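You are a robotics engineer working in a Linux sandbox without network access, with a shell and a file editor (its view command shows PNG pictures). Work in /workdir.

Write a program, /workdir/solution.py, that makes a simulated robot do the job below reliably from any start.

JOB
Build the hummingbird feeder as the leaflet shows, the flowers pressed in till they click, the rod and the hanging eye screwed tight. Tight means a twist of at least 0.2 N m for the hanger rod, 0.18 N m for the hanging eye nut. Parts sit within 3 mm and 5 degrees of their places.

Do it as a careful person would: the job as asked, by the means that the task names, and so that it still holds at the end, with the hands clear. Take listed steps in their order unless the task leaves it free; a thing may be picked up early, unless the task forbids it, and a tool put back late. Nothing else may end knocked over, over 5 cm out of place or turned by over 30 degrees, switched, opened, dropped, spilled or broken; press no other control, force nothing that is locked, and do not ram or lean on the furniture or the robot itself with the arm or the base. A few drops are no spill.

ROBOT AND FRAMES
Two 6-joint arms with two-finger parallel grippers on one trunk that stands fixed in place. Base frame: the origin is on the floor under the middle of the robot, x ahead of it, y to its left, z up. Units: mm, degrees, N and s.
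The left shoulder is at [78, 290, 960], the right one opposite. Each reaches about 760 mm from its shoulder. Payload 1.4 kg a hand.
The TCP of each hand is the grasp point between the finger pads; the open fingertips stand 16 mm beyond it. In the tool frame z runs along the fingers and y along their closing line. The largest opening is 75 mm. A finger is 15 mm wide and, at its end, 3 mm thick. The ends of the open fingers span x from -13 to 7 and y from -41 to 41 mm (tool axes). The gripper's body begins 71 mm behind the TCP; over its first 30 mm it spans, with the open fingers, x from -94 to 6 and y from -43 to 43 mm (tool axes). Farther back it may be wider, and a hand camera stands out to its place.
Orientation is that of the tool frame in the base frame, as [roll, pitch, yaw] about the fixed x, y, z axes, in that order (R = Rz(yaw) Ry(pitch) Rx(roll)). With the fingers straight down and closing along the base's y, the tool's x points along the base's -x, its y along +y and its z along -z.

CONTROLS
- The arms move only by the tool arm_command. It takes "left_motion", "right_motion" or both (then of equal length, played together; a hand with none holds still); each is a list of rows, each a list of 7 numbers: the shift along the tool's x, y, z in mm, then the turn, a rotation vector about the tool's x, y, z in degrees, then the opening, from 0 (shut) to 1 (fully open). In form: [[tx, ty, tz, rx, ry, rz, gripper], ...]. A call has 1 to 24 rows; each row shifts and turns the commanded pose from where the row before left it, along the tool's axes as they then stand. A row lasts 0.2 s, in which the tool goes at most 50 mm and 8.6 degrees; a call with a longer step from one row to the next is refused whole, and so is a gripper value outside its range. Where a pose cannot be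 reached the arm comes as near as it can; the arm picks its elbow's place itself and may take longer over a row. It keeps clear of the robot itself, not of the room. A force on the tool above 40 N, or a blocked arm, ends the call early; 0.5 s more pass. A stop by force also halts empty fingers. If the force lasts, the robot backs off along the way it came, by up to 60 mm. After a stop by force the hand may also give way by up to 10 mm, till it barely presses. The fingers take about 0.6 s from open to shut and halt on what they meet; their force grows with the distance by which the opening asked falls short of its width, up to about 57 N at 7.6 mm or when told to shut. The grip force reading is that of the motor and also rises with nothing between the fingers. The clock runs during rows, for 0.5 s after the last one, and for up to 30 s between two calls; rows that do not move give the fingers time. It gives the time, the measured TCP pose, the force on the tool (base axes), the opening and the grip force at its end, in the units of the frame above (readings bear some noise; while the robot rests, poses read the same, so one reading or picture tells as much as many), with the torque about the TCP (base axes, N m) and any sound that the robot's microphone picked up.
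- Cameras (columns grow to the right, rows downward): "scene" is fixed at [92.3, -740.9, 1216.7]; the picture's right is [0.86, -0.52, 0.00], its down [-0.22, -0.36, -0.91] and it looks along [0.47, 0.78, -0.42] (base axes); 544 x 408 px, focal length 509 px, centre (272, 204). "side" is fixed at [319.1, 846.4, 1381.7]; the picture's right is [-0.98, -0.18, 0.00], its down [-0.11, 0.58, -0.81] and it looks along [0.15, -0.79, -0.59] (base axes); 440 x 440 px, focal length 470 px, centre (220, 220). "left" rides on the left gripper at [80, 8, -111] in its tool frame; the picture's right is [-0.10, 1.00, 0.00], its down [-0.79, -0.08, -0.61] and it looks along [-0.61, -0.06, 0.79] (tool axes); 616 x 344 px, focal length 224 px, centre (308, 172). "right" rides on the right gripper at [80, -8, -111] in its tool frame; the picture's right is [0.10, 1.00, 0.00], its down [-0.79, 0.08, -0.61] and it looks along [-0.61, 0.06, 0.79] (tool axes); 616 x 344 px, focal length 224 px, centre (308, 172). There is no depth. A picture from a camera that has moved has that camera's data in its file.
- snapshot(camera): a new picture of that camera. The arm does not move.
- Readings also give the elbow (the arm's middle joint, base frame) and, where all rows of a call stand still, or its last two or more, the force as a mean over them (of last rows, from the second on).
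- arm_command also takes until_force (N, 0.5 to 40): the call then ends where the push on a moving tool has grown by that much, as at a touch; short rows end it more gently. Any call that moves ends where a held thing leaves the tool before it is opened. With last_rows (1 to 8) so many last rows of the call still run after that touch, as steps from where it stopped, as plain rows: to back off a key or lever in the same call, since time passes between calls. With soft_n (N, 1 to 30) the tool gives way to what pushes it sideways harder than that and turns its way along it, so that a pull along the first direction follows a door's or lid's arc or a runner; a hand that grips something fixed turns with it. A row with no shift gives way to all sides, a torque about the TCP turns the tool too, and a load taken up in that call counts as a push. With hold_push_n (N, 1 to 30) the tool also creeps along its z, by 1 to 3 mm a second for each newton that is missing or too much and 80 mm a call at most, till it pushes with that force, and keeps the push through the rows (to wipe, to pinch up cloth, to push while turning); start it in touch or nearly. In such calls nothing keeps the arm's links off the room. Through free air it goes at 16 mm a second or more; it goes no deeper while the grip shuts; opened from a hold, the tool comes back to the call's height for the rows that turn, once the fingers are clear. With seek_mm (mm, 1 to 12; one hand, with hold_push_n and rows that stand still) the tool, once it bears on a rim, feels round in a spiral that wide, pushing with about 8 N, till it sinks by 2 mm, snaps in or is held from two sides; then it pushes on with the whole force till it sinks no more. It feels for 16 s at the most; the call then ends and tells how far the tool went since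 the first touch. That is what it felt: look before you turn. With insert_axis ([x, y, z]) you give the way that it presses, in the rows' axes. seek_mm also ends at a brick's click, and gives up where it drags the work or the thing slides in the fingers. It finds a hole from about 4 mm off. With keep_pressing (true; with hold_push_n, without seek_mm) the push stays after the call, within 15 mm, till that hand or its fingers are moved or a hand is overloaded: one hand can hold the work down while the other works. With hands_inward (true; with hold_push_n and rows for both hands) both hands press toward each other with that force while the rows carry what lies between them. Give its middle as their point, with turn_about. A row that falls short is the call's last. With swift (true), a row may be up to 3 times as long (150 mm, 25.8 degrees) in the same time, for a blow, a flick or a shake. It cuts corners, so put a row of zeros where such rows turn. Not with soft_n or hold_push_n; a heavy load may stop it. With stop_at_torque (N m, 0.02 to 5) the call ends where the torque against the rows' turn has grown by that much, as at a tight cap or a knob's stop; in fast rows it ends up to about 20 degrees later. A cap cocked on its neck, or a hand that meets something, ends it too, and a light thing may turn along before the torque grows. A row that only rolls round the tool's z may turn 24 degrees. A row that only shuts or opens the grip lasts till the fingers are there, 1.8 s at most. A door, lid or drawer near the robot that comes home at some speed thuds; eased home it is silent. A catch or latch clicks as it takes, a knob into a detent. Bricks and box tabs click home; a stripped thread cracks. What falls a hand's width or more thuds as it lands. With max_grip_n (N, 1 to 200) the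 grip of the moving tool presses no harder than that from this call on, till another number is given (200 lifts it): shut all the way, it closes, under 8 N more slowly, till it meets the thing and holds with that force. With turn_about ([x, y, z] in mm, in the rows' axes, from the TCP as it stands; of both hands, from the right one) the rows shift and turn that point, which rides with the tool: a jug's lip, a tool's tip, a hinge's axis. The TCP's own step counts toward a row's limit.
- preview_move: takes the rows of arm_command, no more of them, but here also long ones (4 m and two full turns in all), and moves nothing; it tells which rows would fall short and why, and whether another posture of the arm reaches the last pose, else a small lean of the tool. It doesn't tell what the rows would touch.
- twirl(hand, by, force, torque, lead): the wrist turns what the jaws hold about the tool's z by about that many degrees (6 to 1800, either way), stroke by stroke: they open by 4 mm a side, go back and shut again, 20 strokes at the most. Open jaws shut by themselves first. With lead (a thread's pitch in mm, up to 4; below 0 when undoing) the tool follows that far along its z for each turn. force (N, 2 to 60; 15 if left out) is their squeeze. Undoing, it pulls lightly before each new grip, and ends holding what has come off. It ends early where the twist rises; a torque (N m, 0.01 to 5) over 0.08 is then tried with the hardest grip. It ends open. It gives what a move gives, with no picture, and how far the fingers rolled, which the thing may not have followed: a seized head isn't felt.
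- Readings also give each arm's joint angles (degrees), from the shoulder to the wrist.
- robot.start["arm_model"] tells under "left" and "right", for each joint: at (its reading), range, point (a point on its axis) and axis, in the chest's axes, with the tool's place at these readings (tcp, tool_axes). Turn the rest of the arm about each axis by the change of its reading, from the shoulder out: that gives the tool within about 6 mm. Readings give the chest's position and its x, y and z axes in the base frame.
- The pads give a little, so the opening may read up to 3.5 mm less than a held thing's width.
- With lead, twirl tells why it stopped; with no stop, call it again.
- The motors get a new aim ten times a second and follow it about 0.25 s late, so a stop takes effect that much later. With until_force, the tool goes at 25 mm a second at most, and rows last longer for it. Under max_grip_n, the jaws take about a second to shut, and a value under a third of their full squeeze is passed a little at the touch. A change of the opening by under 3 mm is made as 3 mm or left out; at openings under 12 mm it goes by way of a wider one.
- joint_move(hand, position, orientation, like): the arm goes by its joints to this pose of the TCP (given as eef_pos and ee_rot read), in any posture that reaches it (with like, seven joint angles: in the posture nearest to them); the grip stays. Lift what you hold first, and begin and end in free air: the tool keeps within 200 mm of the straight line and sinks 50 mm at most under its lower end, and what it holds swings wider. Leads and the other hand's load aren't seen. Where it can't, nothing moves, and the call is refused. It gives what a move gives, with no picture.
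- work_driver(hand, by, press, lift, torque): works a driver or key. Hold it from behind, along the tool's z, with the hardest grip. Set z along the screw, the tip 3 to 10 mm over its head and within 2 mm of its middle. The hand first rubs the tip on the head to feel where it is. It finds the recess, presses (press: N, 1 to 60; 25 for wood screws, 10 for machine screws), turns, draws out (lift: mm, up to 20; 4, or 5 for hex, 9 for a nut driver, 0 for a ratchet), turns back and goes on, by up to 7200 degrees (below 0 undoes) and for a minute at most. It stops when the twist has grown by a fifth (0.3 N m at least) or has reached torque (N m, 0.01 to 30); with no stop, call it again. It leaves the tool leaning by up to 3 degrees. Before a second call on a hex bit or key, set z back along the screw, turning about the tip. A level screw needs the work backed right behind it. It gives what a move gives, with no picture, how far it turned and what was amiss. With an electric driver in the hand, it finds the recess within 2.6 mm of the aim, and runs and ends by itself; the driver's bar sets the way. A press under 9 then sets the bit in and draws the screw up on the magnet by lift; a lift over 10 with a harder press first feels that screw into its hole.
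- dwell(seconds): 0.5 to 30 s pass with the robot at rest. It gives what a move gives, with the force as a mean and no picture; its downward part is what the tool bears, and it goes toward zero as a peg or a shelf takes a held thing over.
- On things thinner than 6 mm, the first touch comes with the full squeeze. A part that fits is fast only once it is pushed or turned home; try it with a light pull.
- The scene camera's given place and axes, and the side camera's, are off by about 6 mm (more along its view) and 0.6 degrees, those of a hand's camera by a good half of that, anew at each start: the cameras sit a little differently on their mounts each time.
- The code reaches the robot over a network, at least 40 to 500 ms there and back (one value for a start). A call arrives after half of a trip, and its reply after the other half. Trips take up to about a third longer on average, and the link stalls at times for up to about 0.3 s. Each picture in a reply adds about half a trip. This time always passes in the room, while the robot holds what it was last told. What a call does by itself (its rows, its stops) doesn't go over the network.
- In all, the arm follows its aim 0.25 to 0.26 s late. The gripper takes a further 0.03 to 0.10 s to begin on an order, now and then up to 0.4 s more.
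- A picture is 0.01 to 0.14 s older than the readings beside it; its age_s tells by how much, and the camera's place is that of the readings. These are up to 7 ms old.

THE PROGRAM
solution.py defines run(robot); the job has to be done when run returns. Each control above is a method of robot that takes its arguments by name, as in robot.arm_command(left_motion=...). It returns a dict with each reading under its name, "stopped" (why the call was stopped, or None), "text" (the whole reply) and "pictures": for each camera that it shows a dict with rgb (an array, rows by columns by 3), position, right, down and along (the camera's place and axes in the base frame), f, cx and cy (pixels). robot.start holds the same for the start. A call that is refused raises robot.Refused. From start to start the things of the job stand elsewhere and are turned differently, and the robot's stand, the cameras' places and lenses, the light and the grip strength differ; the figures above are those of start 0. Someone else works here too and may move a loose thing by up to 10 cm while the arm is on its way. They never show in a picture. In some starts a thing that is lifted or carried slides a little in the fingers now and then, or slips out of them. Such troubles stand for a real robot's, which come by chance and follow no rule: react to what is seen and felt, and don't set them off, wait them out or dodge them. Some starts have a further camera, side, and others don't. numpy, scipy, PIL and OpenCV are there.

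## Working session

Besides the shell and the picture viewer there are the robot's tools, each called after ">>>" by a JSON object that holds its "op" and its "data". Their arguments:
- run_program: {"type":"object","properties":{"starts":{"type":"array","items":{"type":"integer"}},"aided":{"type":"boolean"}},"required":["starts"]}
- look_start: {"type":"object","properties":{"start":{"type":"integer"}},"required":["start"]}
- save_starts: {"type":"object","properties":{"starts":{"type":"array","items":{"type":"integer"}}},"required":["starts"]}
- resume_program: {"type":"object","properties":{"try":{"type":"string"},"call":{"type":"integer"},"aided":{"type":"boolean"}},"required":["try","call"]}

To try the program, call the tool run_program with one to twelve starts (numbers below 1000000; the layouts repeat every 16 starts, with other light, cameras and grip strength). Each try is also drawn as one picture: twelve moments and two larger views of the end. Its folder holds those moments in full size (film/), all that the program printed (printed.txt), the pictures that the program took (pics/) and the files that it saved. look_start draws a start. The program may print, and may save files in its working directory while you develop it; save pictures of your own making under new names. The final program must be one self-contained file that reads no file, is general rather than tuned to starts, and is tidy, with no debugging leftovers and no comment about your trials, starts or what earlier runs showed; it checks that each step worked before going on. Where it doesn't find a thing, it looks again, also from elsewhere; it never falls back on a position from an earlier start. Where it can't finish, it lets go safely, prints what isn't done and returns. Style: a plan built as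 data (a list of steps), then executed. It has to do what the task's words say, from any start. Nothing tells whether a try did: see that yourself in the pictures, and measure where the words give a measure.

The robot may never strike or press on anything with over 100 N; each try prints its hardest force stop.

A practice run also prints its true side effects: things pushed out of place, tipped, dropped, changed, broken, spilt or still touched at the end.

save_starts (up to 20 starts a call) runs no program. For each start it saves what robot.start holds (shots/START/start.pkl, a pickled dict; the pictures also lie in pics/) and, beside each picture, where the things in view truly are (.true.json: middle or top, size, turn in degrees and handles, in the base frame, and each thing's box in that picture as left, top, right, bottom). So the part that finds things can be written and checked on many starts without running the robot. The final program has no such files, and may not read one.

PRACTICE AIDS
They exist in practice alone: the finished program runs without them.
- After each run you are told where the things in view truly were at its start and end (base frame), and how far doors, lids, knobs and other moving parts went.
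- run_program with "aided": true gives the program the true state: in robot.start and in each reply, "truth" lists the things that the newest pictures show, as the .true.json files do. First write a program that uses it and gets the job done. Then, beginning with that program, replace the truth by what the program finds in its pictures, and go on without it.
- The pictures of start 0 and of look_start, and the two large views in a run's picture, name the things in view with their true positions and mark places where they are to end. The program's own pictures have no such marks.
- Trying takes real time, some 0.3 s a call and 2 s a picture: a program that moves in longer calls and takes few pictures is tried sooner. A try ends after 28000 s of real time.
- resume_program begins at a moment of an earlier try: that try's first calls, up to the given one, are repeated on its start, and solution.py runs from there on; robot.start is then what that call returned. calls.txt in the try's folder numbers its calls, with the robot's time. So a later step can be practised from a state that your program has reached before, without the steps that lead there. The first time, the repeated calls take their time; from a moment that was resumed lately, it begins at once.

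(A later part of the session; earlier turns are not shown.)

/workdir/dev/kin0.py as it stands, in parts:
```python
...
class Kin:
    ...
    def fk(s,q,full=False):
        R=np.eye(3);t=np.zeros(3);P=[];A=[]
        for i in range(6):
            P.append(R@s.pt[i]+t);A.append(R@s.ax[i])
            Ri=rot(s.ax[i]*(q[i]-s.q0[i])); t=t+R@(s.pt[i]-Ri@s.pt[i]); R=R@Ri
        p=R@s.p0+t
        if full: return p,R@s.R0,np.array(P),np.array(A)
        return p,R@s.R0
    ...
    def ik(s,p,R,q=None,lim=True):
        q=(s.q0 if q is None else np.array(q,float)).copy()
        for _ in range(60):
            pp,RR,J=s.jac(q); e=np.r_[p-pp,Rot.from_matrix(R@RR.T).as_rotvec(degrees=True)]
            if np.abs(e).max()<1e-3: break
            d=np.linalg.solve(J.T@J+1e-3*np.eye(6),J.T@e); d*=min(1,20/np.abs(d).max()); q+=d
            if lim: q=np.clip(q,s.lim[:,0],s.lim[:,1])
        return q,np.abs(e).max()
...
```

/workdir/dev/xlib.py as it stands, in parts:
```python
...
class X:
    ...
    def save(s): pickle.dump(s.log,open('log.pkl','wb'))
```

>>> {"op": "run_program", "data": {"starts": [0,16]}}

```text
start 0: the program ran to its end; ended at 101 s after 64 calls; force stops 0; side effects: none; picture: runs/004_start0/film.png
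truly, at the start (base frame, mm): nectar basin middle [568.0, 35.0, 778.0], turned 52.0 degrees; feeder cover middle [452.0, 370.0, 758.0], turned -79.0 degrees; perch ring middle [481.0, -180.0, 752.0], turned -101.0 degrees; feeder rain roof middle [623.0, 322.0, 766.0], turned -89.0 degrees; ant moat cup middle [431.0, 82.0, 758.0], turned -99.0 degrees; hanger rod middle [523.0, -319.0, 813.0], turned -89.0 degrees; hanging eye nut middle [393.0, -324.0, 756.0], turned 82.0 degrees; flower port middle [397.0, 155.0, 756.0], turned 115.0 degrees; flower port middle [393.0, -7.0, 756.0], turned -157.0 degrees; flower port middle [358.0, 48.0, 747.0], turned -88.0 degrees; flower port middle [652.0, 209.0, 756.0], turned -156.0 degrees; feeder parts board middle [547.0, 71.0, 744.0], turned -89.0 degrees
truly, at the end (base frame, mm): nectar basin middle [568.0, 35.0, 778.0], turned 52.0 degrees; feeder cover middle [452.0, 370.0, 758.0], turned -79.0 degrees; perch ring middle [481.0, -180.0, 752.0], turned -101.0 degrees; feeder rain roof middle [623.0, 322.0, 766.0], turned -89.0 degrees; ant moat cup middle [431.0, 82.0, 758.0], turned -99.0 degrees; hanger rod middle [523.0, -319.0, 813.0], turned -89.0 degrees; hanging eye nut middle [393.0, -324.0, 756.0], turned 82.0 degrees; flower port middle [428.0, 123.0, 753.0], turned 99.0 degrees; flower port middle [393.0, -7.0, 756.0], turned -157.0 degrees; flower port middle [358.0, 48.0, 747.0], turned -88.0 degrees; flower port middle [652.0, 209.0, 756.0], turned -156.0 degrees; feeder parts board middle [547.0, 71.0, 744.0], turned -89.0 degrees; feeder leaflet middle [877.0, -129.0, 868.0], turned -97.0 degrees
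.1   0.    3.1] [ 0.7  1.5 -0.7] F [-4.2, 2.4, -0.4] q [28.1, 48.2, 0.0, 65.9, 42.5, 89.9, -0.1] w 74.9 
go left t 57.6 real 314.0 p [517.6  56.6 831.9] e [-12.4   1.6 -18.1] [ 2.2  4.2 -0.5] F [2.7, -1.8, -0.7] q [28.0, 36.9, 0.0, 97.2, 5.5, 90.0, 0.0] w 74.9 
go left t 61.2 real 334.3 p [332.6 296.  938.3] e [  2.6  -4.  -11.7] [-0.4  0.4  0.7] F [0.2, -0.1, -0.7] q [0.4, 10.8, 0.0, 102.3, 67.3, 89.6, 1.1] w 74.9 
go right t 63.4 real 344.8 p [ 480.9 -171.3  854.1] e [-0.1  8.7  4.1] [ 0.7 -1.  -1.4] F [-3.3, -1.1, -0.9] q [16.7, 52.2, 0.0, 57.5, 69.1, 89.6, 2.2] w 74.9 
go right t 65.5 real 356.8 p [ 476.5 -174.   793.5] e [-4.5  6.   8.5] [ 0.1  0.8 -0.4] F [0.5, -0.4, 0.4] q [16.6, 56.7, 0.0, 63.7, 60.4, 89.7, 1.0] w 74.9 
go right t 68.3 real 373.5 p [ 466.5 -178.7  770.5] e [-14.5   1.3 -14.5] [-0.9  4.5 -0.1] F [2.7, 1.6, -1.7] q [16.5, 35.5, 0.0, 110.2, 9.0, 90.0, 0.8] w 74.9 
go right t 70.6 real 386.1 p [ 437.1 -193.8  837.2] e [  7.1   6.2 -12.8] [ 0.6 -1.3 -0.2] F [-0.5, 0.1, -1.5] q [15.6, 31.4, 0.0, 96.7, 40.5, 89.8, 0.6] w 74.9 
go right t 73.1 real 399.4 p [ 397.6 -323.   847.6] e [ 4.6  1.  -2.4] [-0.  -0.6 -0.3] F [0.6, -0.5, -0.3] q [-4.0, 29.3, 0.0, 98.3, 51.8, 90.0, 0.5] w 74.9 
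go right t 75.1 real 410.1 p [ 391.4 -322.5  799.9] e [-1.6  1.5  9.9] [ 0.   0.6 -0.3] F [0.1, -0.1, -0.1] q [-4.0, 34.1, 0.0, 103.0, 43.4, 89.9, 0.5] w 74.9 
go right t 77.9 real 425.6 p [ 380.1 -322.7  782.2] e [-12.9   1.3  -7.8] [ 0.3  4.  -0.4] F [1.8, 0.1, -0.4] q [-4.0, 16.7, 0.0, 137.8, -0.5, 90.2, 0.4] w 74.9 
go right t 82.3 real 447.9 p [ 391.6 -325.2  791.3] e [-1.4 -1.2  1.3] [ 1.2 -0.9 -2.6] F [-2.9, -0.9, 0.4] q [2.3, 28.4, 0.0, 114.7, 36.0, 88.9, -71.0] w 74.9 
go right t 88.6 real 480.1 p [ 389.5 -320.2  785.2] e [-3.5  3.8 -4.8] [0.7 1.4 2.6] F [3.0, 0.5, -0.4] q [-11.0, 30.8, 0.0, 112.9, 37.8, 89.6, 70.5] w 74.9 
go right t 93.0 real 501.7 p [ 446.7 -323.9  822.5] e [-3.3 -4.9 -7.5] [ 0.3  2.2 -2.9] F [2.0, -0.5, -0.3] q [-3.3, 18.0, 0.0, 126.0, 3.2, 91.1, 2.1] w 74.9 
go right t 95.1 real 512.5 p [ 452.6 -323.5  873. ] e [ 2.6 -4.5 -7. ] [-0.1 -0.6 -1.4] F [0.1, -0.9, -0.1] q [-3.3, 10.9, 0.0, 122.6, 10.9, 90.6, 0.7] w 74.9 
go right t 97.6 real 524.6 p [ 461.4 -323.9  945.9] e [11.4 -4.9  5.9] [-0.4 -4.  -1.3] F [-2.6, -0.4, -0.3] q [-3.3, 25.7, 0.0, 80.0, 60.3, 90.4, 0.7] w 74.9 
go right t 99.7 real 534.3 p [ 518.8 -327.9  923.3] e [-4.2 -8.9  3.3] [-0.3  0.6 -1.4] F [-3.4, -0.8, -1.4] q [-3.4, 40.2, 0.0, 62.5, 63.0, 90.3, 0.3] w 74.9

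start 16: the program ran to its end; ended at 87 s after 64 calls; force stops 0; side effects: none; picture: runs/004_start16/film.png
truly, at the start (base frame, mm): nectar basin middle [568.0, 35.0, 778.0], turned 52.0 degrees; feeder cover middle [452.0, 370.0, 758.0], turned -79.0 degrees; perch ring middle [481.0, -180.0, 752.0], turned -101.0 degrees; feeder rain roof middle [623.0, 322.0, 766.0], turned -89.0 degrees; ant moat cup middle [431.0, 82.0, 758.0], turned -99.0 degrees; hanger rod middle [523.0, -319.0, 813.0], turned -89.0 degrees; hanging eye nut middle [393.0, -324.0, 756.0], turned 82.0 degrees; flower port middle [397.0, 155.0, 756.0], turned 115.0 degrees; flower port middle [393.0, -7.0, 756.0], turned -157.0 degrees; flower port middle [358.0, 48.0, 747.0], turned -88.0 degrees; flower port middle [652.0, 209.0, 756.0], turned -156.0 degrees; feeder parts board middle [547.0, 71.0, 744.0], turned -89.0 degrees
truly, at the end (base frame, mm): nectar basin middle [568.0, 35.0, 778.0], turned 52.0 degrees; feeder cover middle [452.0, 370.0, 758.0], turned -79.0 degrees; perch ring middle [481.0, -180.0, 752.0], turned -101.0 degrees; feeder rain roof middle [623.0, 322.0, 766.0], turned -89.0 degrees; ant moat cup middle [431.0, 82.0, 758.0], turned -99.0 degrees; hanger rod middle [523.0, -319.0, 813.0], turned -89.0 degrees; hanging eye nut middle [393.0, -324.0, 756.0], turned 82.0 degrees; flower port middle [397.0, 155.0, 756.0], turned 115.0 degrees; flower port middle [393.0, -7.0, 756.0], turned -157.0 degrees; flower port middle [358.0, 48.0, 747.0], turned -88.0 degrees; flower port middle [652.0, 209.0, 756.0], turned -156.0 degrees; feeder parts board middle [547.0, 71.0, 744.0], turned -89.0 degrees; feeder leaflet middle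 [877.0, -129.0, 868.0], turned -97.0 degrees
 [-9.1  1.9  2.8] [ 0.5  1.2 -0.3] F [-3.8, 2.1, 0.1] q [27.8, 48.2, 0.0, 65.9, 42.2, 89.9, 0.0] w 75.0 
go left t 49.8 real 266.5 p [517.4  58.8 830.5] e [-12.6   3.8 -19.5] [ 2.2  4.3 -0.2] F [1.9, -1.3, -0.6] q [27.8, 36.9, 0.0, 97.5, 5.4, 90.0, 0.1] w 75.0 
go left t 52.9 real 284.2 p [332.6 296.4 939.2] e [  2.6  -3.6 -10.8] [-0.3  0.5  0.8] F [-1.1, -0.1, -1.6] q [0.4, 10.8, 0.0, 102.1, 67.5, 89.7, 1.1] w 75.0 
go right t 54.9 real 294.2 p [ 479.7 -175.5  851.9] e [-1.3  4.5  1.9] [ 0.6 -0.9 -1.4] F [-3.8, -1.2, -1.6] q [16.2, 51.7, 0.0, 59.0, 68.3, 89.7, 1.7] w 75.0 
go right t 56.6 real 303.8 p [ 477.7 -177.1  795.2] e [-3.3  2.9 10.2] [ 0.3  0.5 -0.3] F [0.2, 0.9, -0.6] q [16.2, 56.2, 0.0, 64.1, 60.1, 89.6, 0.6] w 75.0 
go right t 59.0 real 316.6 p [ 472.4 -178.8  773.3] e [ -8.6   1.2 -11.7] [-0.6  3.1 -0.2] F [2.9, 0.7, -0.8] q [16.3, 35.3, 0.0, 110.2, 7.6, 90.0, 0.6] w 75.0 
go right t 60.8 real 326.9 p [ 436.5 -193.8  838.5] e [  6.5   6.2 -11.5] [ 0.7 -1.4 -0.1] F [-1.4, -0.2, -1.9] q [15.6, 31.0, 0.0, 96.9, 40.6, 89.8, 0.5] w 75.0 
go right t 62.9 real 338.6 p [ 397.7 -323.1  846.2] e [ 4.7  0.9 -3.8] [-0.  -0.4 -0.3] F [1.9, -0.9, -0.9] q [-4.0, 29.6, 0.0, 98.2, 51.8, 90.0, 0.4] w 75.0 
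go right t 64.6 real 347.5 p [ 389.8 -323.7  798.1] e [-3.2  0.3  8.1] [ 0.   0.5 -0.4] F [-0.4, 0.5, 0.4] q [-4.1, 34.0, 0.0, 103.8, 42.7, 90.0, 0.4] w 75.0 
go right t 66.9 real 361.3 p [ 381.  -322.8  782.6] e [-12.    1.2  -7.4] [ 0.2  3.8 -0.3] F [2.0, -0.5, -0.4] q [-3.9, 16.6, 0.0, 137.9, -0.7, 90.3, 0.4] w 75.0 
go right t 70.8 real 383.3 p [ 391.  -323.3  792. ] e [-2.   0.7  2. ] [ 1.2 -1.  -2.5] F [-3.2, 0.0, 0.5] q [2.6, 28.1, 0.0, 115.0, 35.8, 88.9, -70.8] w 75.0 
go right t 76.7 real 413.0 p [ 388.7 -319.6  784.6] e [-4.3  4.4 -5.4] [0.6 1.4 2.6] F [2.6, 0.0, -0.1] q [-10.8, 30.7, 0.0, 113.3, 37.5, 89.7, 70.6] w 75.0 
go right t 80.7 real 434.4 p [ 448.6 -323.9  824.5] e [-1.4 -4.9 -5.5] [ 0.1  1.8 -2.5] F [2.7, -1.5, 0.0] q [-3.2, 17.9, 0.0, 125.8, 3.2, 91.1, 1.7] w 75.0 
go right t 82.4 real 444.0 p [ 452.7 -323.6  874.1] e [ 2.7 -4.6 -5.9] [-0.1 -0.6 -1.4] F [-0.1, -0.6, -1.2] q [-3.2, 10.8, 0.0, 122.5, 11.1, 90.7, 0.8] w 75.0 
go right t 84.5 real 455.1 p [ 461.5 -323.7  943.8] e [11.5 -4.7  3.8] [-0.5 -4.1 -1.2] F [-2.6, 0.4, -1.0] q [-3.3, 25.7, 0.0, 80.4, 59.8, 90.4, 0.6] w 75.0 
go right t 86.2 real 464.3 p [ 515.5 -324.3  921.4] e [-7.5 -5.3  1.4] [-0.3  0.7 -1.2] F [-3.9, -0.5, -1.5] q [-2.9, 39.3, 0.0, 64.4, 62.1, 90.4, 0.5] w 75.0
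```

```bash
cd /workdir; ls runs; cut -c1-220 runs/*_start16/printed.txt; tail -1 runs/004*/printed.txt
```

```text
002_start7
003_start0
004_start0
004_start16
go left t 1.7 real 10.6 p [343.3 302.  901.1] e [-6.7  2.   1.1] [ 0.   1.1 -1.7] F [-0.4, 0.2, -0.8] q [-0.1, 15.5, 0.0, 105.2, 60.4, 90.1, -1.8] w 75.0 
dwell left t 3.0 real 18.7 p [345.7 299.9 901. ] e [-4.3 -0.1  1. ] [ 0.1  0.6 -0.6] F [-0.9, 0.1, 0.7] q [0.1, 15.6, 0.0, 105.2, 59.8, 90.1, -0.5] w 75.0 
dwell left t 4.9 real 27.8 p [345.8 299.9 901. ] e [-4.2 -0.1  1. ] [ 0.1  0.5 -0.6] F [-0.7, 0.6, -0.6] q [0.1, 15.6, 0.0, 105.1, 59.8, 90.1, -0.5] w 75.0 
dwell left t 7.7 real 41.9 p [346.5 300.1 900.7] e [-3.5  0.1  0.7] [ 0.1  0.4 -0.6] F [-1.4, 1.3, 1.3] q [0.1, 15.6, 0.0, 105.1, 59.7, 90.1, -0.5] w 75.0 
dwell left t 12.5 real 65.0 p [346.6 300.  900.6] e [-3.4  0.   0.6] [ 0.1  0.3 -0.6] F [-1.2, 0.0, 0.1] q [0.1, 15.6, 0.0, 105.1, 59.7, 90.1, -0.5] w 75.0 
dwell left t 21.3 real 104.8 p [346.9 299.9 900.6] e [-3.1 -0.1  0.6] [ 0.1  0.3 -0.6] F [-0.5, 0.4, -0.1] q [0.1, 15.6, 0.0, 105.1, 59.6, 90.1, -0.4] w 75.0 
go left t 23.4 real 116.8 p [447.8 368.9 833. ] e [-4.2 -1.1  3. ] [ 0.3 -0.4 -0.8] F [-2.4, -0.7, -0.6] q [-9.9, 42.2, 0.0, 80.5, 56.8, 90.2, -0.6] w 75.0 
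go left t 24.8 real 125.5 p [452.  369.4 806.3] e [ 0.  -0.6 11.3] [ 0.3 -0.5 -0.6] F [0.2, 0.4, -0.3] q [-9.9, 45.3, 0.0, 81.5, 52.7, 90.2, -0.4] w 75.0 
go left t 26.9 real 137.4 p [437.2 366.9 783.5] e [-14.8  -3.1 -11.5] [-0.6  4.4 -0.6] F [1.7, 1.0, -1.3] q [-10.0, 29.4, 0.0, 115.4, 14.6, 90.0, -0.6] w 75.0 
go left t 28.6 real 147.6 p [454.8 369.6 842.3] e [ 2.8 -0.4 -7.7] [ 0.4 -0.5 -0.7] F [0.1, 0.1, -0.7] q [-9.9, 21.9, 0.0, 112.0, 20.5, 90.0, -0.5] w 75.0 
go left t 30.5 real 157.9 p [566.9 324.8 857.6] e [6.9 2.8 7.6] [ 0.2 -2.7  0.1] F [-2.0, 0.0, -0.1] q [-2.8, 40.7, 0.0, 79.0, 32.6, 90.0, -0.2] w 75.0 
go left t 32.2 real 167.4 p [595.4 325.9 830.3] e [-4.6  3.9 10.3] [0.  1.2 0.2] F [1.6, -0.4, 0.6] q [-2.8, 44.4, 0.0, 81.3, 20.5, 89.9, -0.2] w 75.0 
go left t 34.2 real 179.8 p [556.1 251.2 840.1] e [ -3.9   1.2 -19.9] [0.1 1.2 0. ] F [-0.3, 0.5, -1.9] q [5.6, 43.3, 0.0, 77.6, 35.3, 89.9, -0.1] w 75.0 
go left t 36.5 real 193.0 p [401.3 153.4 839.2] e [  4.3  -1.6 -10.8] [-0.2  0.1 -0. ] F [1.9, -1.9, -0.7] q [23.2, 37.4, 0.0, 87.3, 55.3, 89.8, -0.2] w 75.0 
go left t 38.2 real 202.5 p [395.9 154.6 799.1] e [-1.1 -0.4  9.1] [-0.2  0.1 -0.2] F [-0.1, -0.5, -0.1] q [23.4, 40.0, 0.0, 93.0, 47.1, 89.8, -0.1] w 75.0 
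go left t 40.5 real 215.1 p [384.2 160.  778.7] e [-12.8   5.  -11.3] [ 1.6  3.9 -0.1] F [1.7, -1.2, -0.6] q [23.3, 22.7, 0.0, 129.8, 1.8, 90.0, 0.1] w 75.0 
go left t 42.4 real 226.0 p [435.3  81.9 806. ] e [ 4.3 -0.1  6. ] [-1.1 -1.8  0.5] F [-2.2, 1.7, 0.6] q [30.1, 28.8, 0.0, 113.8, 5.3, 90.0, 0.2] w 75.0 
go left t 44.3 real 236.3 p [441.5  78.2 805.3] e [10.5 -3.8  5.3] [-2.1 -3.3  0.3] F [-3.3, 1.9, -0.4] q [30.1, 42.3, 0.0, 86.5, 37.3, 89.8, 0.0] w 75.0 
go left t 46.0 real 246.1 p [430.9  84.6 842.7] e [ -0.1   2.6 -17.3] [0.3 0.9 0.3] F [0.9, -0.9, -0.9] q [30.1, 40.9, 0.0, 79.6, 50.4, 89.8, 0.0] w 75.0 
go left t 47.9 real 256.3 p [520.9  56.9 852.8] e [-9.1  1.9  2.8] [ 0.5  1.2 -0.3] F [-3.8, 2.1, 0.1] q [27.8, 48.2, 0.0, 65.9, 42.2, 89.9, 0.0] w 75.0 
go left t 49.8 real 266.5 p [517.4  58.8 830.5] e [-12.6   3.8 -19.5] [ 2.2  4.3 -0.2] F [1.9, -1.3, -0.6] q [27.8, 36.9, 0.0, 97.5, 5.4, 90.0, 0.1] w 75.0 
go left t 52.9 real 284.2 p [332.6 296.4 939.2] e [  2.6  -3.6 -10.8] [-0.3  0.5  0.8] F [-1.1, -0.1, -1.6] q [0.4, 10.8, 0.0, 102.1, 67.5, 89.7, 1.1] w 75.0 
go right t 54.9 real 294.2 p [ 479.7 -175.5  851.9] e [-1.3  4.5  1.9] [ 0.6 -0.9 -1.4] F [-3.8, -1.2, -1.6] q [16.2, 51.7, 0.0, 59.0, 68.3, 89.7, 1.7] w 75.0 
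go right t 56.6 real 303.8 p [ 477.7 -177.1  795.2] e [-3.3  2.9 10.2] [ 0.3  0.5 -0.3] F [0.2, 0.9, -0.6] q [16.2, 56.2, 0.0, 64.1, 60.1, 89.6, 0.6] w 75.0 
go right t 59.0 real 316.6 p [ 472.4 -178.8  773.3] e [ -8.6   1.2 -11.7] [-0.6  3.1 -0.2] F [2.9, 0.7, -0.8] q [16.3, 35.3, 0.0, 110.2, 7.6, 90.0, 0.6] w 75.0 
go right t 60.8 real 326.9 p [ 436.5 -193.8  838.5] e [  6.5   6.2 -11.5] [ 0.7 -1.4 -0.1] F [-1.4, -0.2, -1.9] q [15.6, 31.0, 0.0, 96.9, 40.6, 89.8, 0.5] w 75.0 
go right t 62.9 real 338.6 p [ 397.7 -323.1  846.2] e [ 4.7  0.9 -3.8] [-0.  -0.4 -0.3] F [1.9, -0.9, -0.9] q [-4.0, 29.6, 0.0, 98.2, 51.8, 90.0, 0.4] w 75.0 
go right t 64.6 real 347.5 p [ 389.8 -323.7  798.1] e [-3.2  0.3  8.1] [ 0.   0.5 -0.4] F [-0.4, 0.5, 0.4] q [-4.1, 34.0, 0.0, 103.8, 42.7, 90.0, 0.4] w 75.0 
go right t 66.9 real 361.3 p [ 381.  -322.8  782.6] e [-12.    1.2  -7.4] [ 0.2  3.8 -0.3] F [2.0, -0.5, -0.4] q [-3.9, 16.6, 0.0, 137.9, -0.7, 90.3, 0.4] w 75.0 
go right t 70.8 real 383.3 p [ 391.  -323.3  792. ] e [-2.   0.7  2. ] [ 1.2 -1.  -2.5] F [-3.2, 0.0, 0.5] q [2.6, 28.1, 0.0, 115.0, 35.8, 88.9, -70.8] w 75.0 
go right t 76.7 real 413.0 p [ 388.7 -319.6  784.6] e [-4.3  4.4 -5.4] [0.6 1.4 2.6] F [2.6, 0.0, -0.1] q [-10.8, 30.7, 0.0, 113.3, 37.5, 89.7, 70.6] w 75.0 
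go right t 80.7 real 434.4 p [ 448.6 -323.9  824.5] e [-1.4 -4.9 -5.5] [ 0.1  1.8 -2.5] F [2.7, -1.5, 0.0] q [-3.2, 17.9, 0.0, 125.8, 3.2, 91.1, 1.7] w 75.0 
go right t 82.4 real 444.0 p [ 452.7 -323.6  874.1] e [ 2.7 -4.6 -5.9] [-0.1 -0.6 -1.4] F [-0.1, -0.6, -1.2] q [-3.2, 10.8, 0.0, 122.5, 11.1, 90.7, 0.8] w 75.0 
go right t 84.5 real 455.1 p [ 461.5 -323.7  943.8] e [11.5 -4.7  3.8] [-0.5 -4.1 -1.2] F [-2.6, 0.4, -1.0] q [-3.3, 25.7, 0.0, 80.4, 59.8, 90.4, 0.6] w 75.0 
go right t 86.2 real 464.3 p [ 515.5 -324.3  921.4] e [-7.5 -5.3  1.4] [-0.3  0.7 -1.2] F [-3.9, -0.5, -1.5] q [-2.9, 39.3, 0.0, 64.4, 62.1, 90.4, 0.5] w 75.0 tail: option used in invalid context -- 1
```

```bash
cd /workdir/dev; cat > an1.py <<'EOF'
from kin0 import *
import sys
np.set_printoptions(precision=1,suppress=True,linewidth=200,floatmode='fixed')
for run in ['004_start0','004_start16']:
    L=pickle.load(open(f'/workdir/runs/{run}/log.pkl','rb'))
    st=L[0][2]; K={h:Kin(st,h) for h in ('left','right')}
    prev={h:K[h].q0 for h in K}; pc={h:None for h in K}
    for kind,cmd,r in L[1:]:
        if kind!='go': continue
        for h in K:
            if pc[h] is not None and np.allclose(pc[h],cmd[h][0]) and np.allclose(pR[h],cmd[h][1]): continue
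            q=np.array(r[h+'_joint angles'])[[0,1,3,4,5,6]]
            qc,e=K[h].ik(*cmd[h],q)
            p,R=K[h].fk(q); pm=np.array(r[h+'_eef_pos'])
            print(h[0],'dq',qc-prev[h],'err',q-qc,'fk-read',p-pm, round(e,1))
            prev[h]=qc
        pc={h:cmd[h][0] for h in K}; pR={h:cmd[h][1] for h in K}
    print()
EOF
python3 an1.py | head -34
cat > mos.py <<'EOF'
import sys
from PIL import Image, ImageDraw
def mosaic(ims,cols,out,labels=None):
    W=max(i.size[0] for i in ims);H=max(i.size[1] for i in ims)
    o=Image.new('RGB',(W*cols,H*((len(ims)+cols-1)//cols)))
    for k,i in enumerate(ims):
        o.paste(i,((k%cols)*W,(k//cols)*H))
        if labels: ImageDraw.Draw(o).text(((k%cols)*W+3,(k//cols)*H+3),str(labels[k]),fill=(0,255,255))
    o.save(out)
EOF
ls ../runs/004_start16/pics/*.png | wc -l
python3 -c "
from mos import *; import glob
f=[x for x in sorted(glob.glob('../runs/004_start16/pics/*.png')) if '000_' not in x]
for k in range(2):
    g=f[15*k:15*k+15]; mosaic([Image.open(x) for x in g],3,f'/tmp/m{k}.png',[x[-14:] for x in g])
"
```

```text
l dq [-28.4   4.4   9.7 -14.1   0.7 -28.0] err [-0.5 -1.2  0.4  0.7 -0.2  1.3] fk-read [-0.4 -0.1 -0.2] 0.0
r dq [-0.1 -0.0  0.0  0.0 -0.0 -0.1] err [ 0.0 -0.0 -0.0 -0.0  0.0  0.1] fk-read [ 0.2 -0.0  0.1] 0.0
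l dq [-10.1  27.9 -26.3  -1.6  -0.0  -0.0] err [ 0.0 -1.1  1.0 -1.0  0.0 -0.4] fk-read [-0.2 -0.4 -0.0] 0.0
l dq [-0.0  3.0  3.1 -6.1 -0.0 -0.0] err [ 0.1 -1.2 -0.6  1.5  0.0 -0.4] fk-read [-0.1  0.0 -0.2] 0.0
l dq [  0.0 -19.1  34.5 -40.4   0.0   0.0] err [ 0.0  1.8 -0.8  3.5 -0.2 -0.5] fk-read [-0.2  0.3 -0.4] 0.0
l dq [ 0.0 -6.8 -4.8 11.6  0.0  0.0] err [-0.1  1.1  0.6 -2.2 -0.2 -0.5] fk-read [0.2 0.6 0.1] 0.0
l dq [  7.6  20.9 -33.2  12.3  -0.0  -0.0] err [ 0.2 -1.8  1.5 -2.4 -0.2 -0.1] fk-read [-0.3  0.3 -0.6] 0.0
l dq [  0.2   3.6   4.4 -18.0   0.0  -0.0] err [ 0.0 -0.9 -1.1  2.0 -0.3 -0.1] fk-read [ 0.0  0.1 -0.4] 0.0
l dq [ 8.0 -3.7 -6.5 20.2 -0.0  0.0] err [-0.0  1.4  1.4 -1.1 -0.2 -0.0] fk-read [-0.2  0.5 -0.2] 0.0
l dq [17.6 -6.3 12.0 19.3 -0.0  0.0] err [-0.1  1.7 -0.4 -1.3 -0.2 -0.3] fk-read [ 0.3 -0.2 -0.1] 0.0
l dq [ -0.0   5.7   5.3 -11.0   0.0   0.0] err [ 0.0 -1.2 -0.2  1.6 -0.2 -0.2] fk-read [ 0.1  0.0 -0.2] 0.0
l dq [  0.0 -20.1  37.1 -47.0   0.0   0.0] err [ 0.0  1.4 -0.7  2.1 -0.0 -0.1] fk-read [ 0.1  0.2 -0.1] 0.0
l dq [  7.2   9.0 -17.7   8.7  -0.0  -0.0] err [ 0.2 -1.6  2.0 -2.4 -0.0  0.1] fk-read [-0.2 -0.1 -0.4] 0.0
l dq [ -0.0  13.9 -28.0  34.1  -0.0  -0.0] err [-0.0 -1.6  1.8 -4.0 -0.2 -0.1] fk-read [ 0.1  0.4 -0.4] 0.0
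l dq [-0.0 -4.7 -6.4 11.0 -0.0  0.0] err [-0.2  1.8  0.6 -1.7 -0.2 -0.2] fk-read [0.1 0.4 0.2] 0.0
l dq [ -2.9  10.1 -13.5 -11.6   0.0  -0.0] err [ 0.6 -1.1  1.1  1.7 -0.1 -0.1] fk-read [-0.3 -0.0 -0.6] 0.0
l dq [  0.0 -14.2  33.4 -39.2   0.0  -0.0] err [ 0.5  1.7 -1.0  3.9 -0.0 -0.0] fk-read [0.1 0.1 0.1] 0.0
l dq [-27.5 -25.7   2.9  67.8  -0.0   0.0] err [ 0.4  1.3  1.2 -2.1 -0.4  1.1] fk-read [0.0 0.2 0.0] 0.0
r dq [-14.0  39.6 -35.5  -4.1   0.7 -29.2] err [ 0.8 -0.9  0.4 -0.7 -0.4  2.2] fk-read [0.3 0.8 0.4] 0.0
r dq [  0.0   4.1   7.5 -11.6   0.0   0.0] err [ 0.7 -0.4 -0.9  2.1 -0.3  1.0] fk-read [-0.1  0.0 -0.5] 0.0
r dq [ -0.0 -23.8  46.8 -53.0  -0.0  -0.0] err [ 0.6  2.1 -1.2  3.7  0.0  0.8] fk-read [-0.2 -0.2 -0.3] 0.0
r dq [ -0.8  -3.6 -15.3  38.9   0.0  -0.0] err [ 0.5  1.6  0.6 -3.7 -0.2  0.6] fk-read [-0.0  0.3 -0.2] 0.0
r dq [-19.2  -1.1   2.6   8.4   0.0  -0.0] err [ 0.1  0.6 -0.4 -0.8  0.0  0.5] fk-read [ 0.1 -0.1 -0.2] 0.0
r dq [  0.0   6.4   5.2 -11.6   0.0   0.0] err [ 0.1 -1.0 -0.9  2.4 -0.1  0.5] fk-read [0.5 0.1 0.1] 0.0
r dq [ -0.0 -19.6  34.6 -45.1  -0.0  -0.0] err [ 0.2  1.2 -0.7  3.6  0.2  0.4] fk-read [0.4 0.2 0.0] 0.0
r dq [  7.2  13.7 -24.7  41.0   0.0 -72.8] err [-0.8 -0.9  0.9 -0.9 -1.1  1.8] fk-read [-0.2  0.3 -0.3] 0.0
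r dq [-14.5  -0.0   0.0  -0.0  -0.0 145.5] err [ 0.4  1.5 -0.9  0.9 -0.4 -2.3] fk-read [ 0.3 -0.4 -0.0] 0.0
r dq [  8.6 -12.9  13.2 -35.4  -0.0 -72.8] err [-0.5  1.6 -1.0  1.6  1.1  2.1] fk-read [-0.0  0.2 -0.3] 0.0
r dq [-0.0 -6.4 -5.4 11.8 -0.0 -0.0] err [-0.5  0.9  0.9 -2.5  0.6  0.7] fk-read [-0.2 -0.2  0.0] 0.0
r dq [  0.0  17.1 -42.5  50.4   0.0   0.0] err [-0.5 -1.3  0.8 -3.5  0.4  0.7] fk-read [-0.0  0.3 -0.4] 0.0
r dq [  0.4  13.5 -16.5  -1.9  -0.0   0.0] err [-1.0 -0.3 -0.1  1.1  0.3  0.3] fk-read [-0.3  0.2 -0.8] 0.0

l dq [ 31.0  10.8   6.3 -17.6  -0.6  30.2] err [-0.1 -0.5  0.4  1.1  0.1 -1.8] fk-read [0.0 0.2 0.5] 0.0
r dq [-0.0 -0.0  0.1 -0.0 -0.0 -0.0] err [ 0.0 -0.0 -0.0 -0.0  0.0  0.0] fk-read [ 0.1 -0.0  0.2] 0.0
33
```

View /tmp/m0.png

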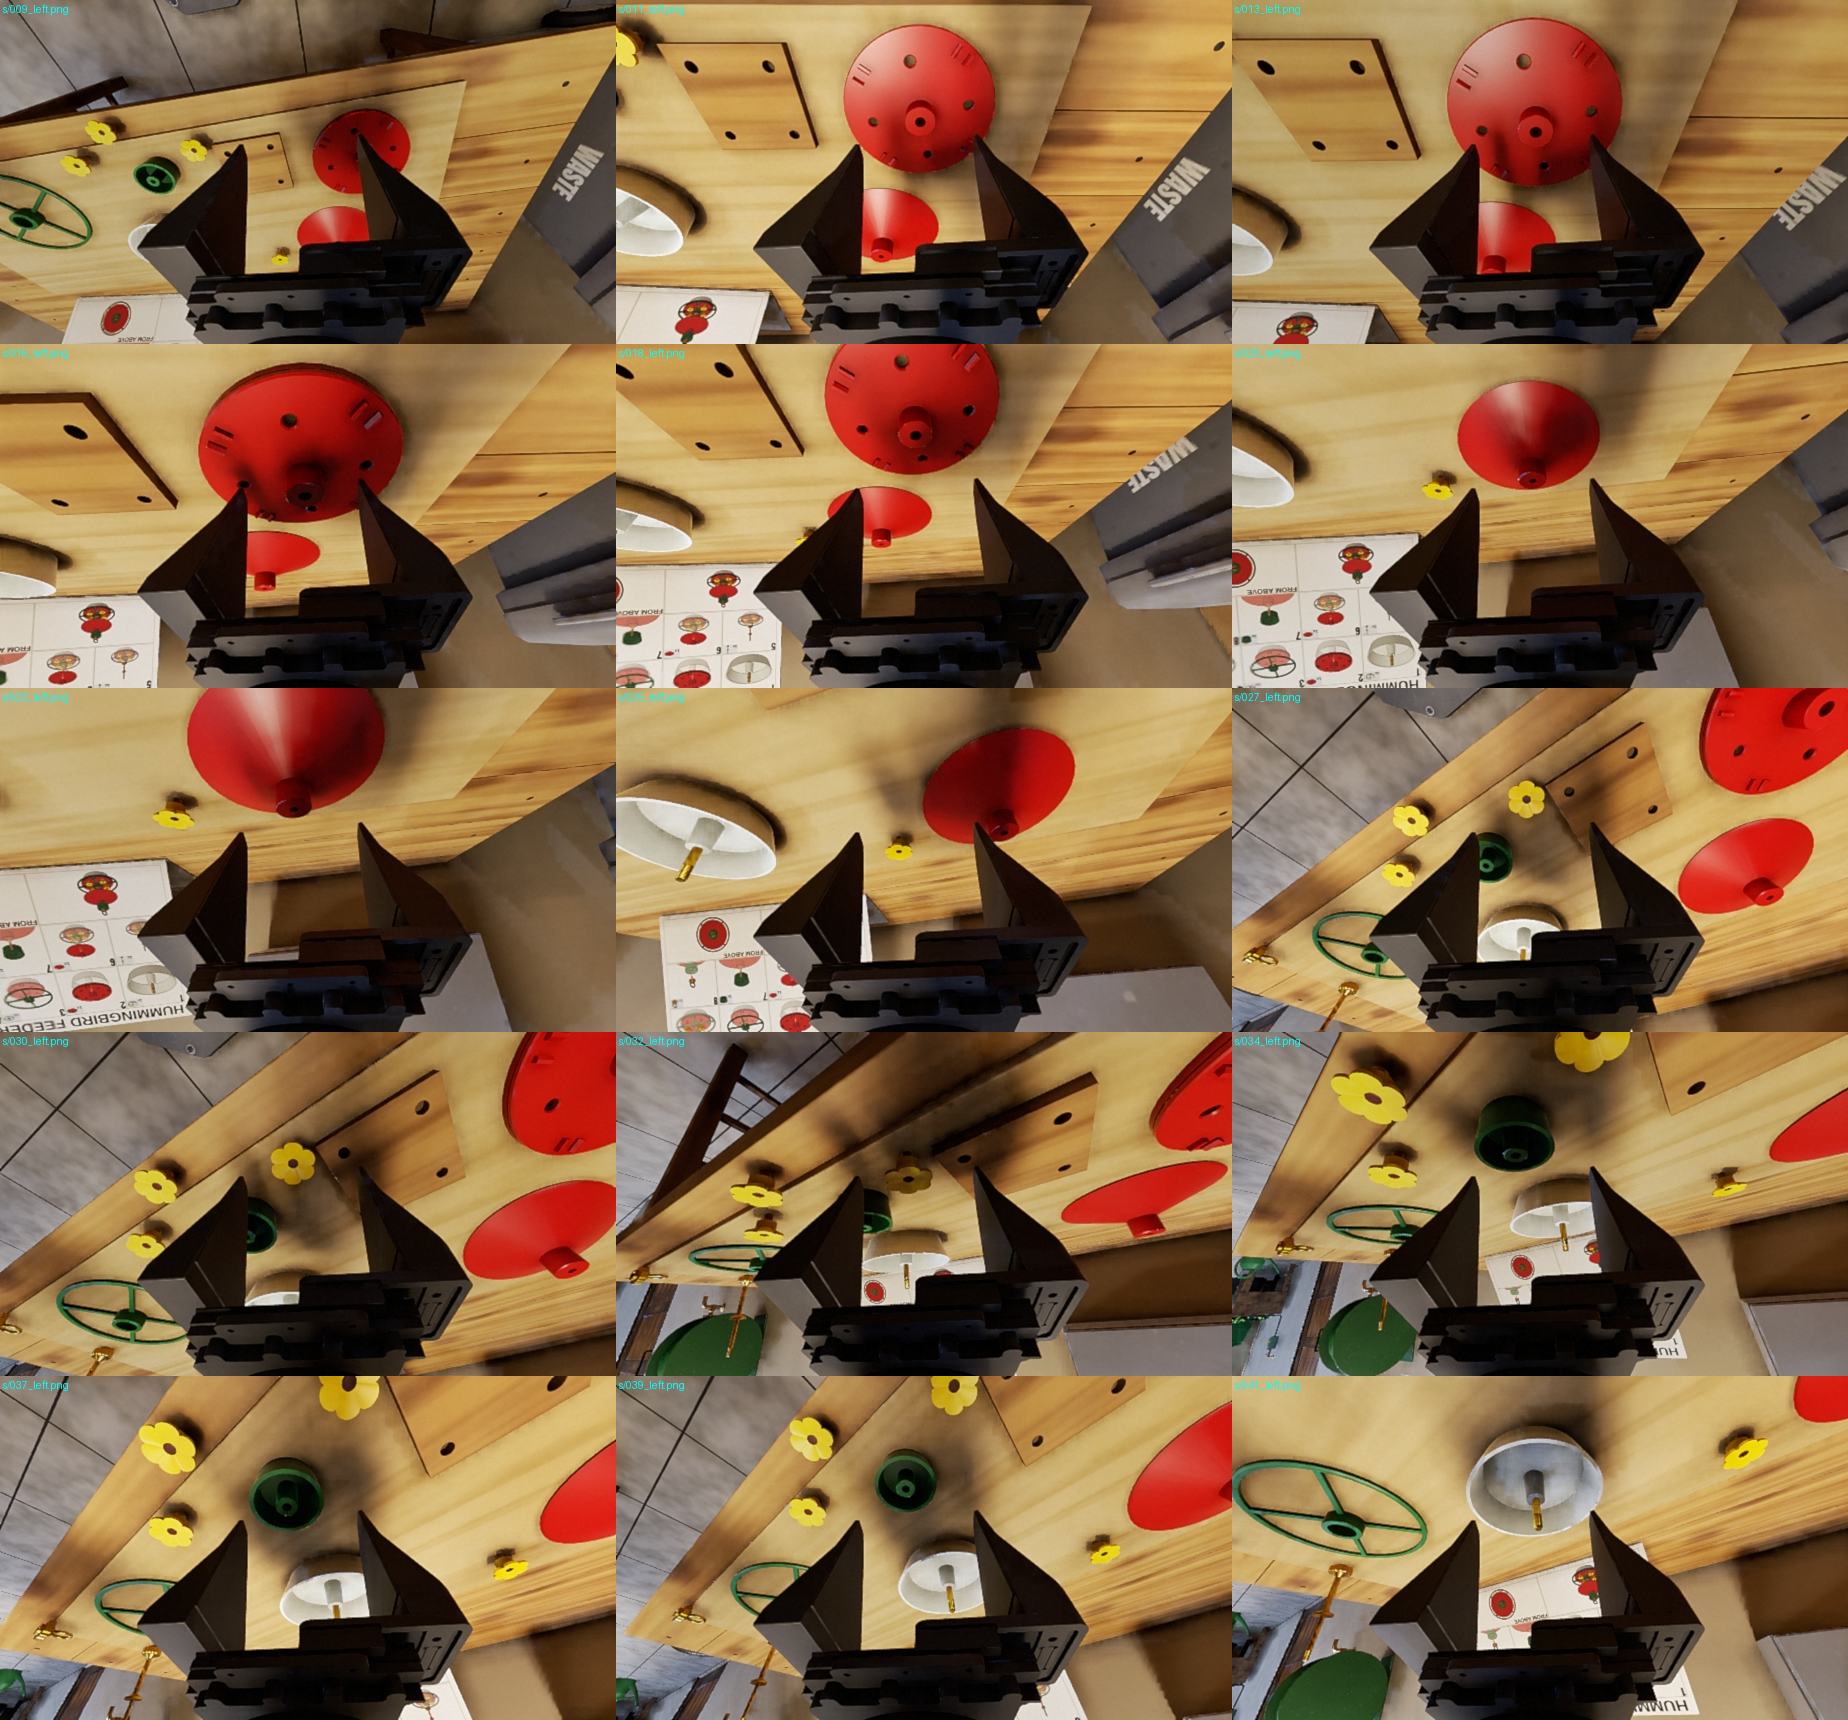

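View /tmp/m1.png

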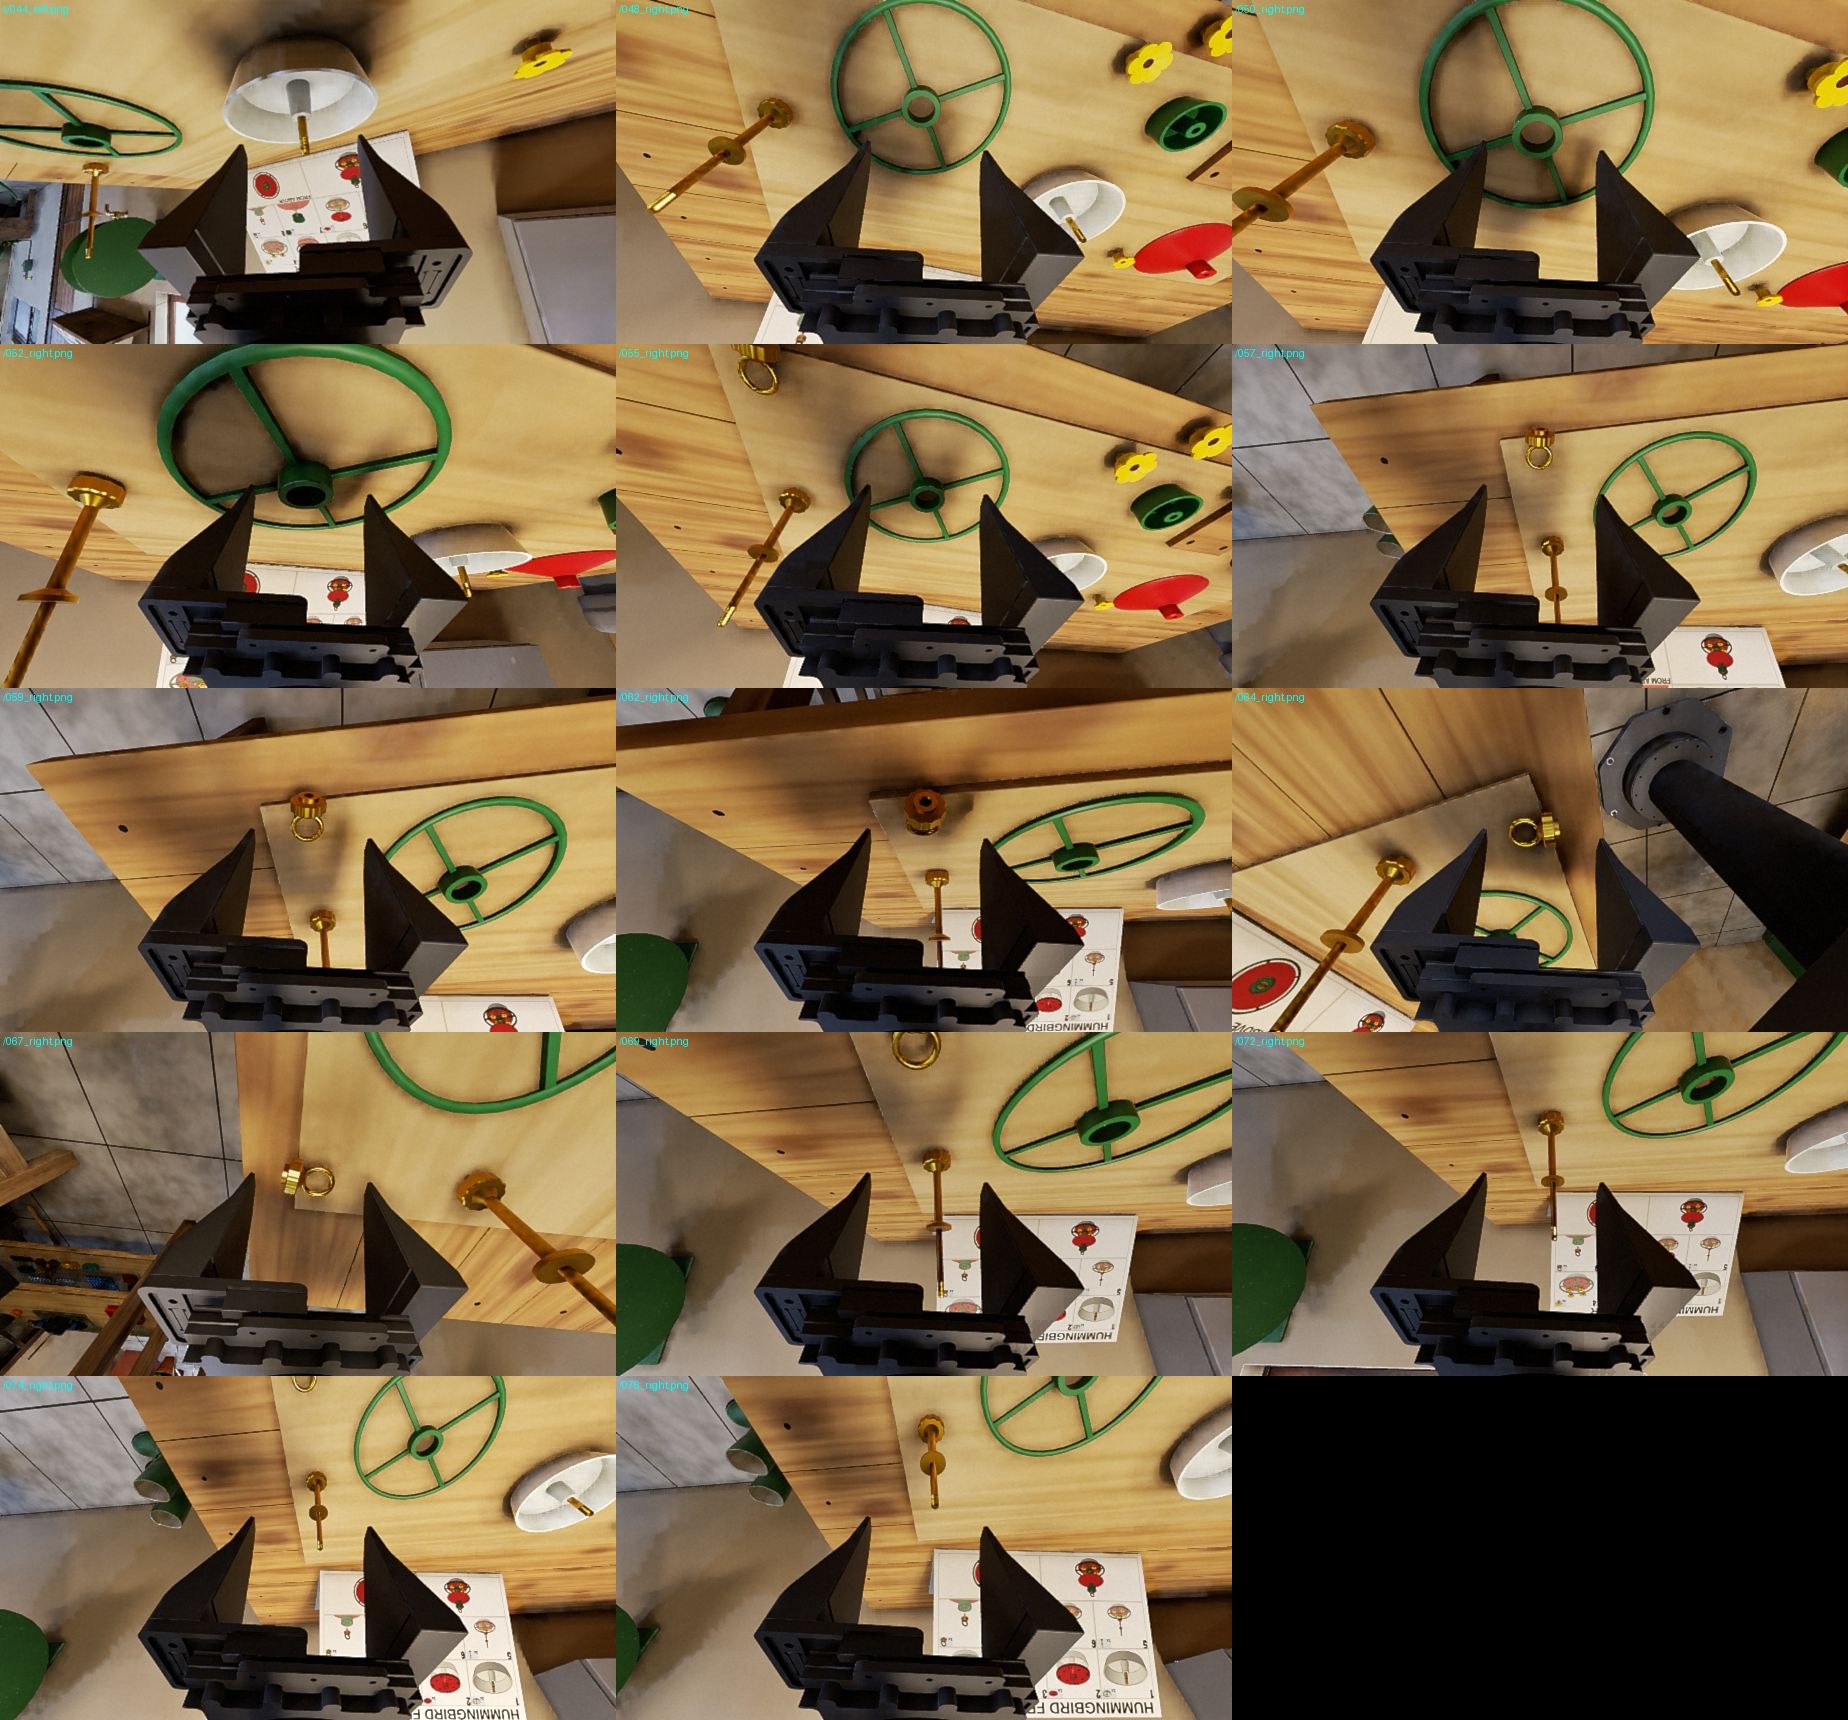

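```bash
cd /workdir/dev; cat >> mos.py <<'EOF'
def crops(lst,out,cols=3,size=420,flip=True):
    ims=[]
    for f,cx,cy,w in lst:
        i=Image.open(f).crop((cx-w//2,cy-w//2,cx+w//2,cy+w//2)).resize((size,size),Image.BICUBIC)
        ims.append(i.rotate(180) if flip else i)
    mosaic(ims,cols,out)
EOF
python3 -c "
from mos import *
P='../runs/004_start16/pics/'
crops([(P+'016_left.png',300,100,220),(P+'023_left.png',285,70,210),(P+'034_left.png',140,60,110),(P+'032_left.png',140,170,110),(P+'034_left.png',283,100,100),(P+'044_left.png',300,90,170),(P+'062_right.png',308,125,70),(P+'067_right.png',308,148,70),(P+'059_right.png',308,128,70),(P+'052_right.png',90,200,170),(P+'069_right.png',322,192,170),(P+'052_right.png',305,140,110)],'/tmp/a.png',4,400)
"
```

```text
(no output)
```

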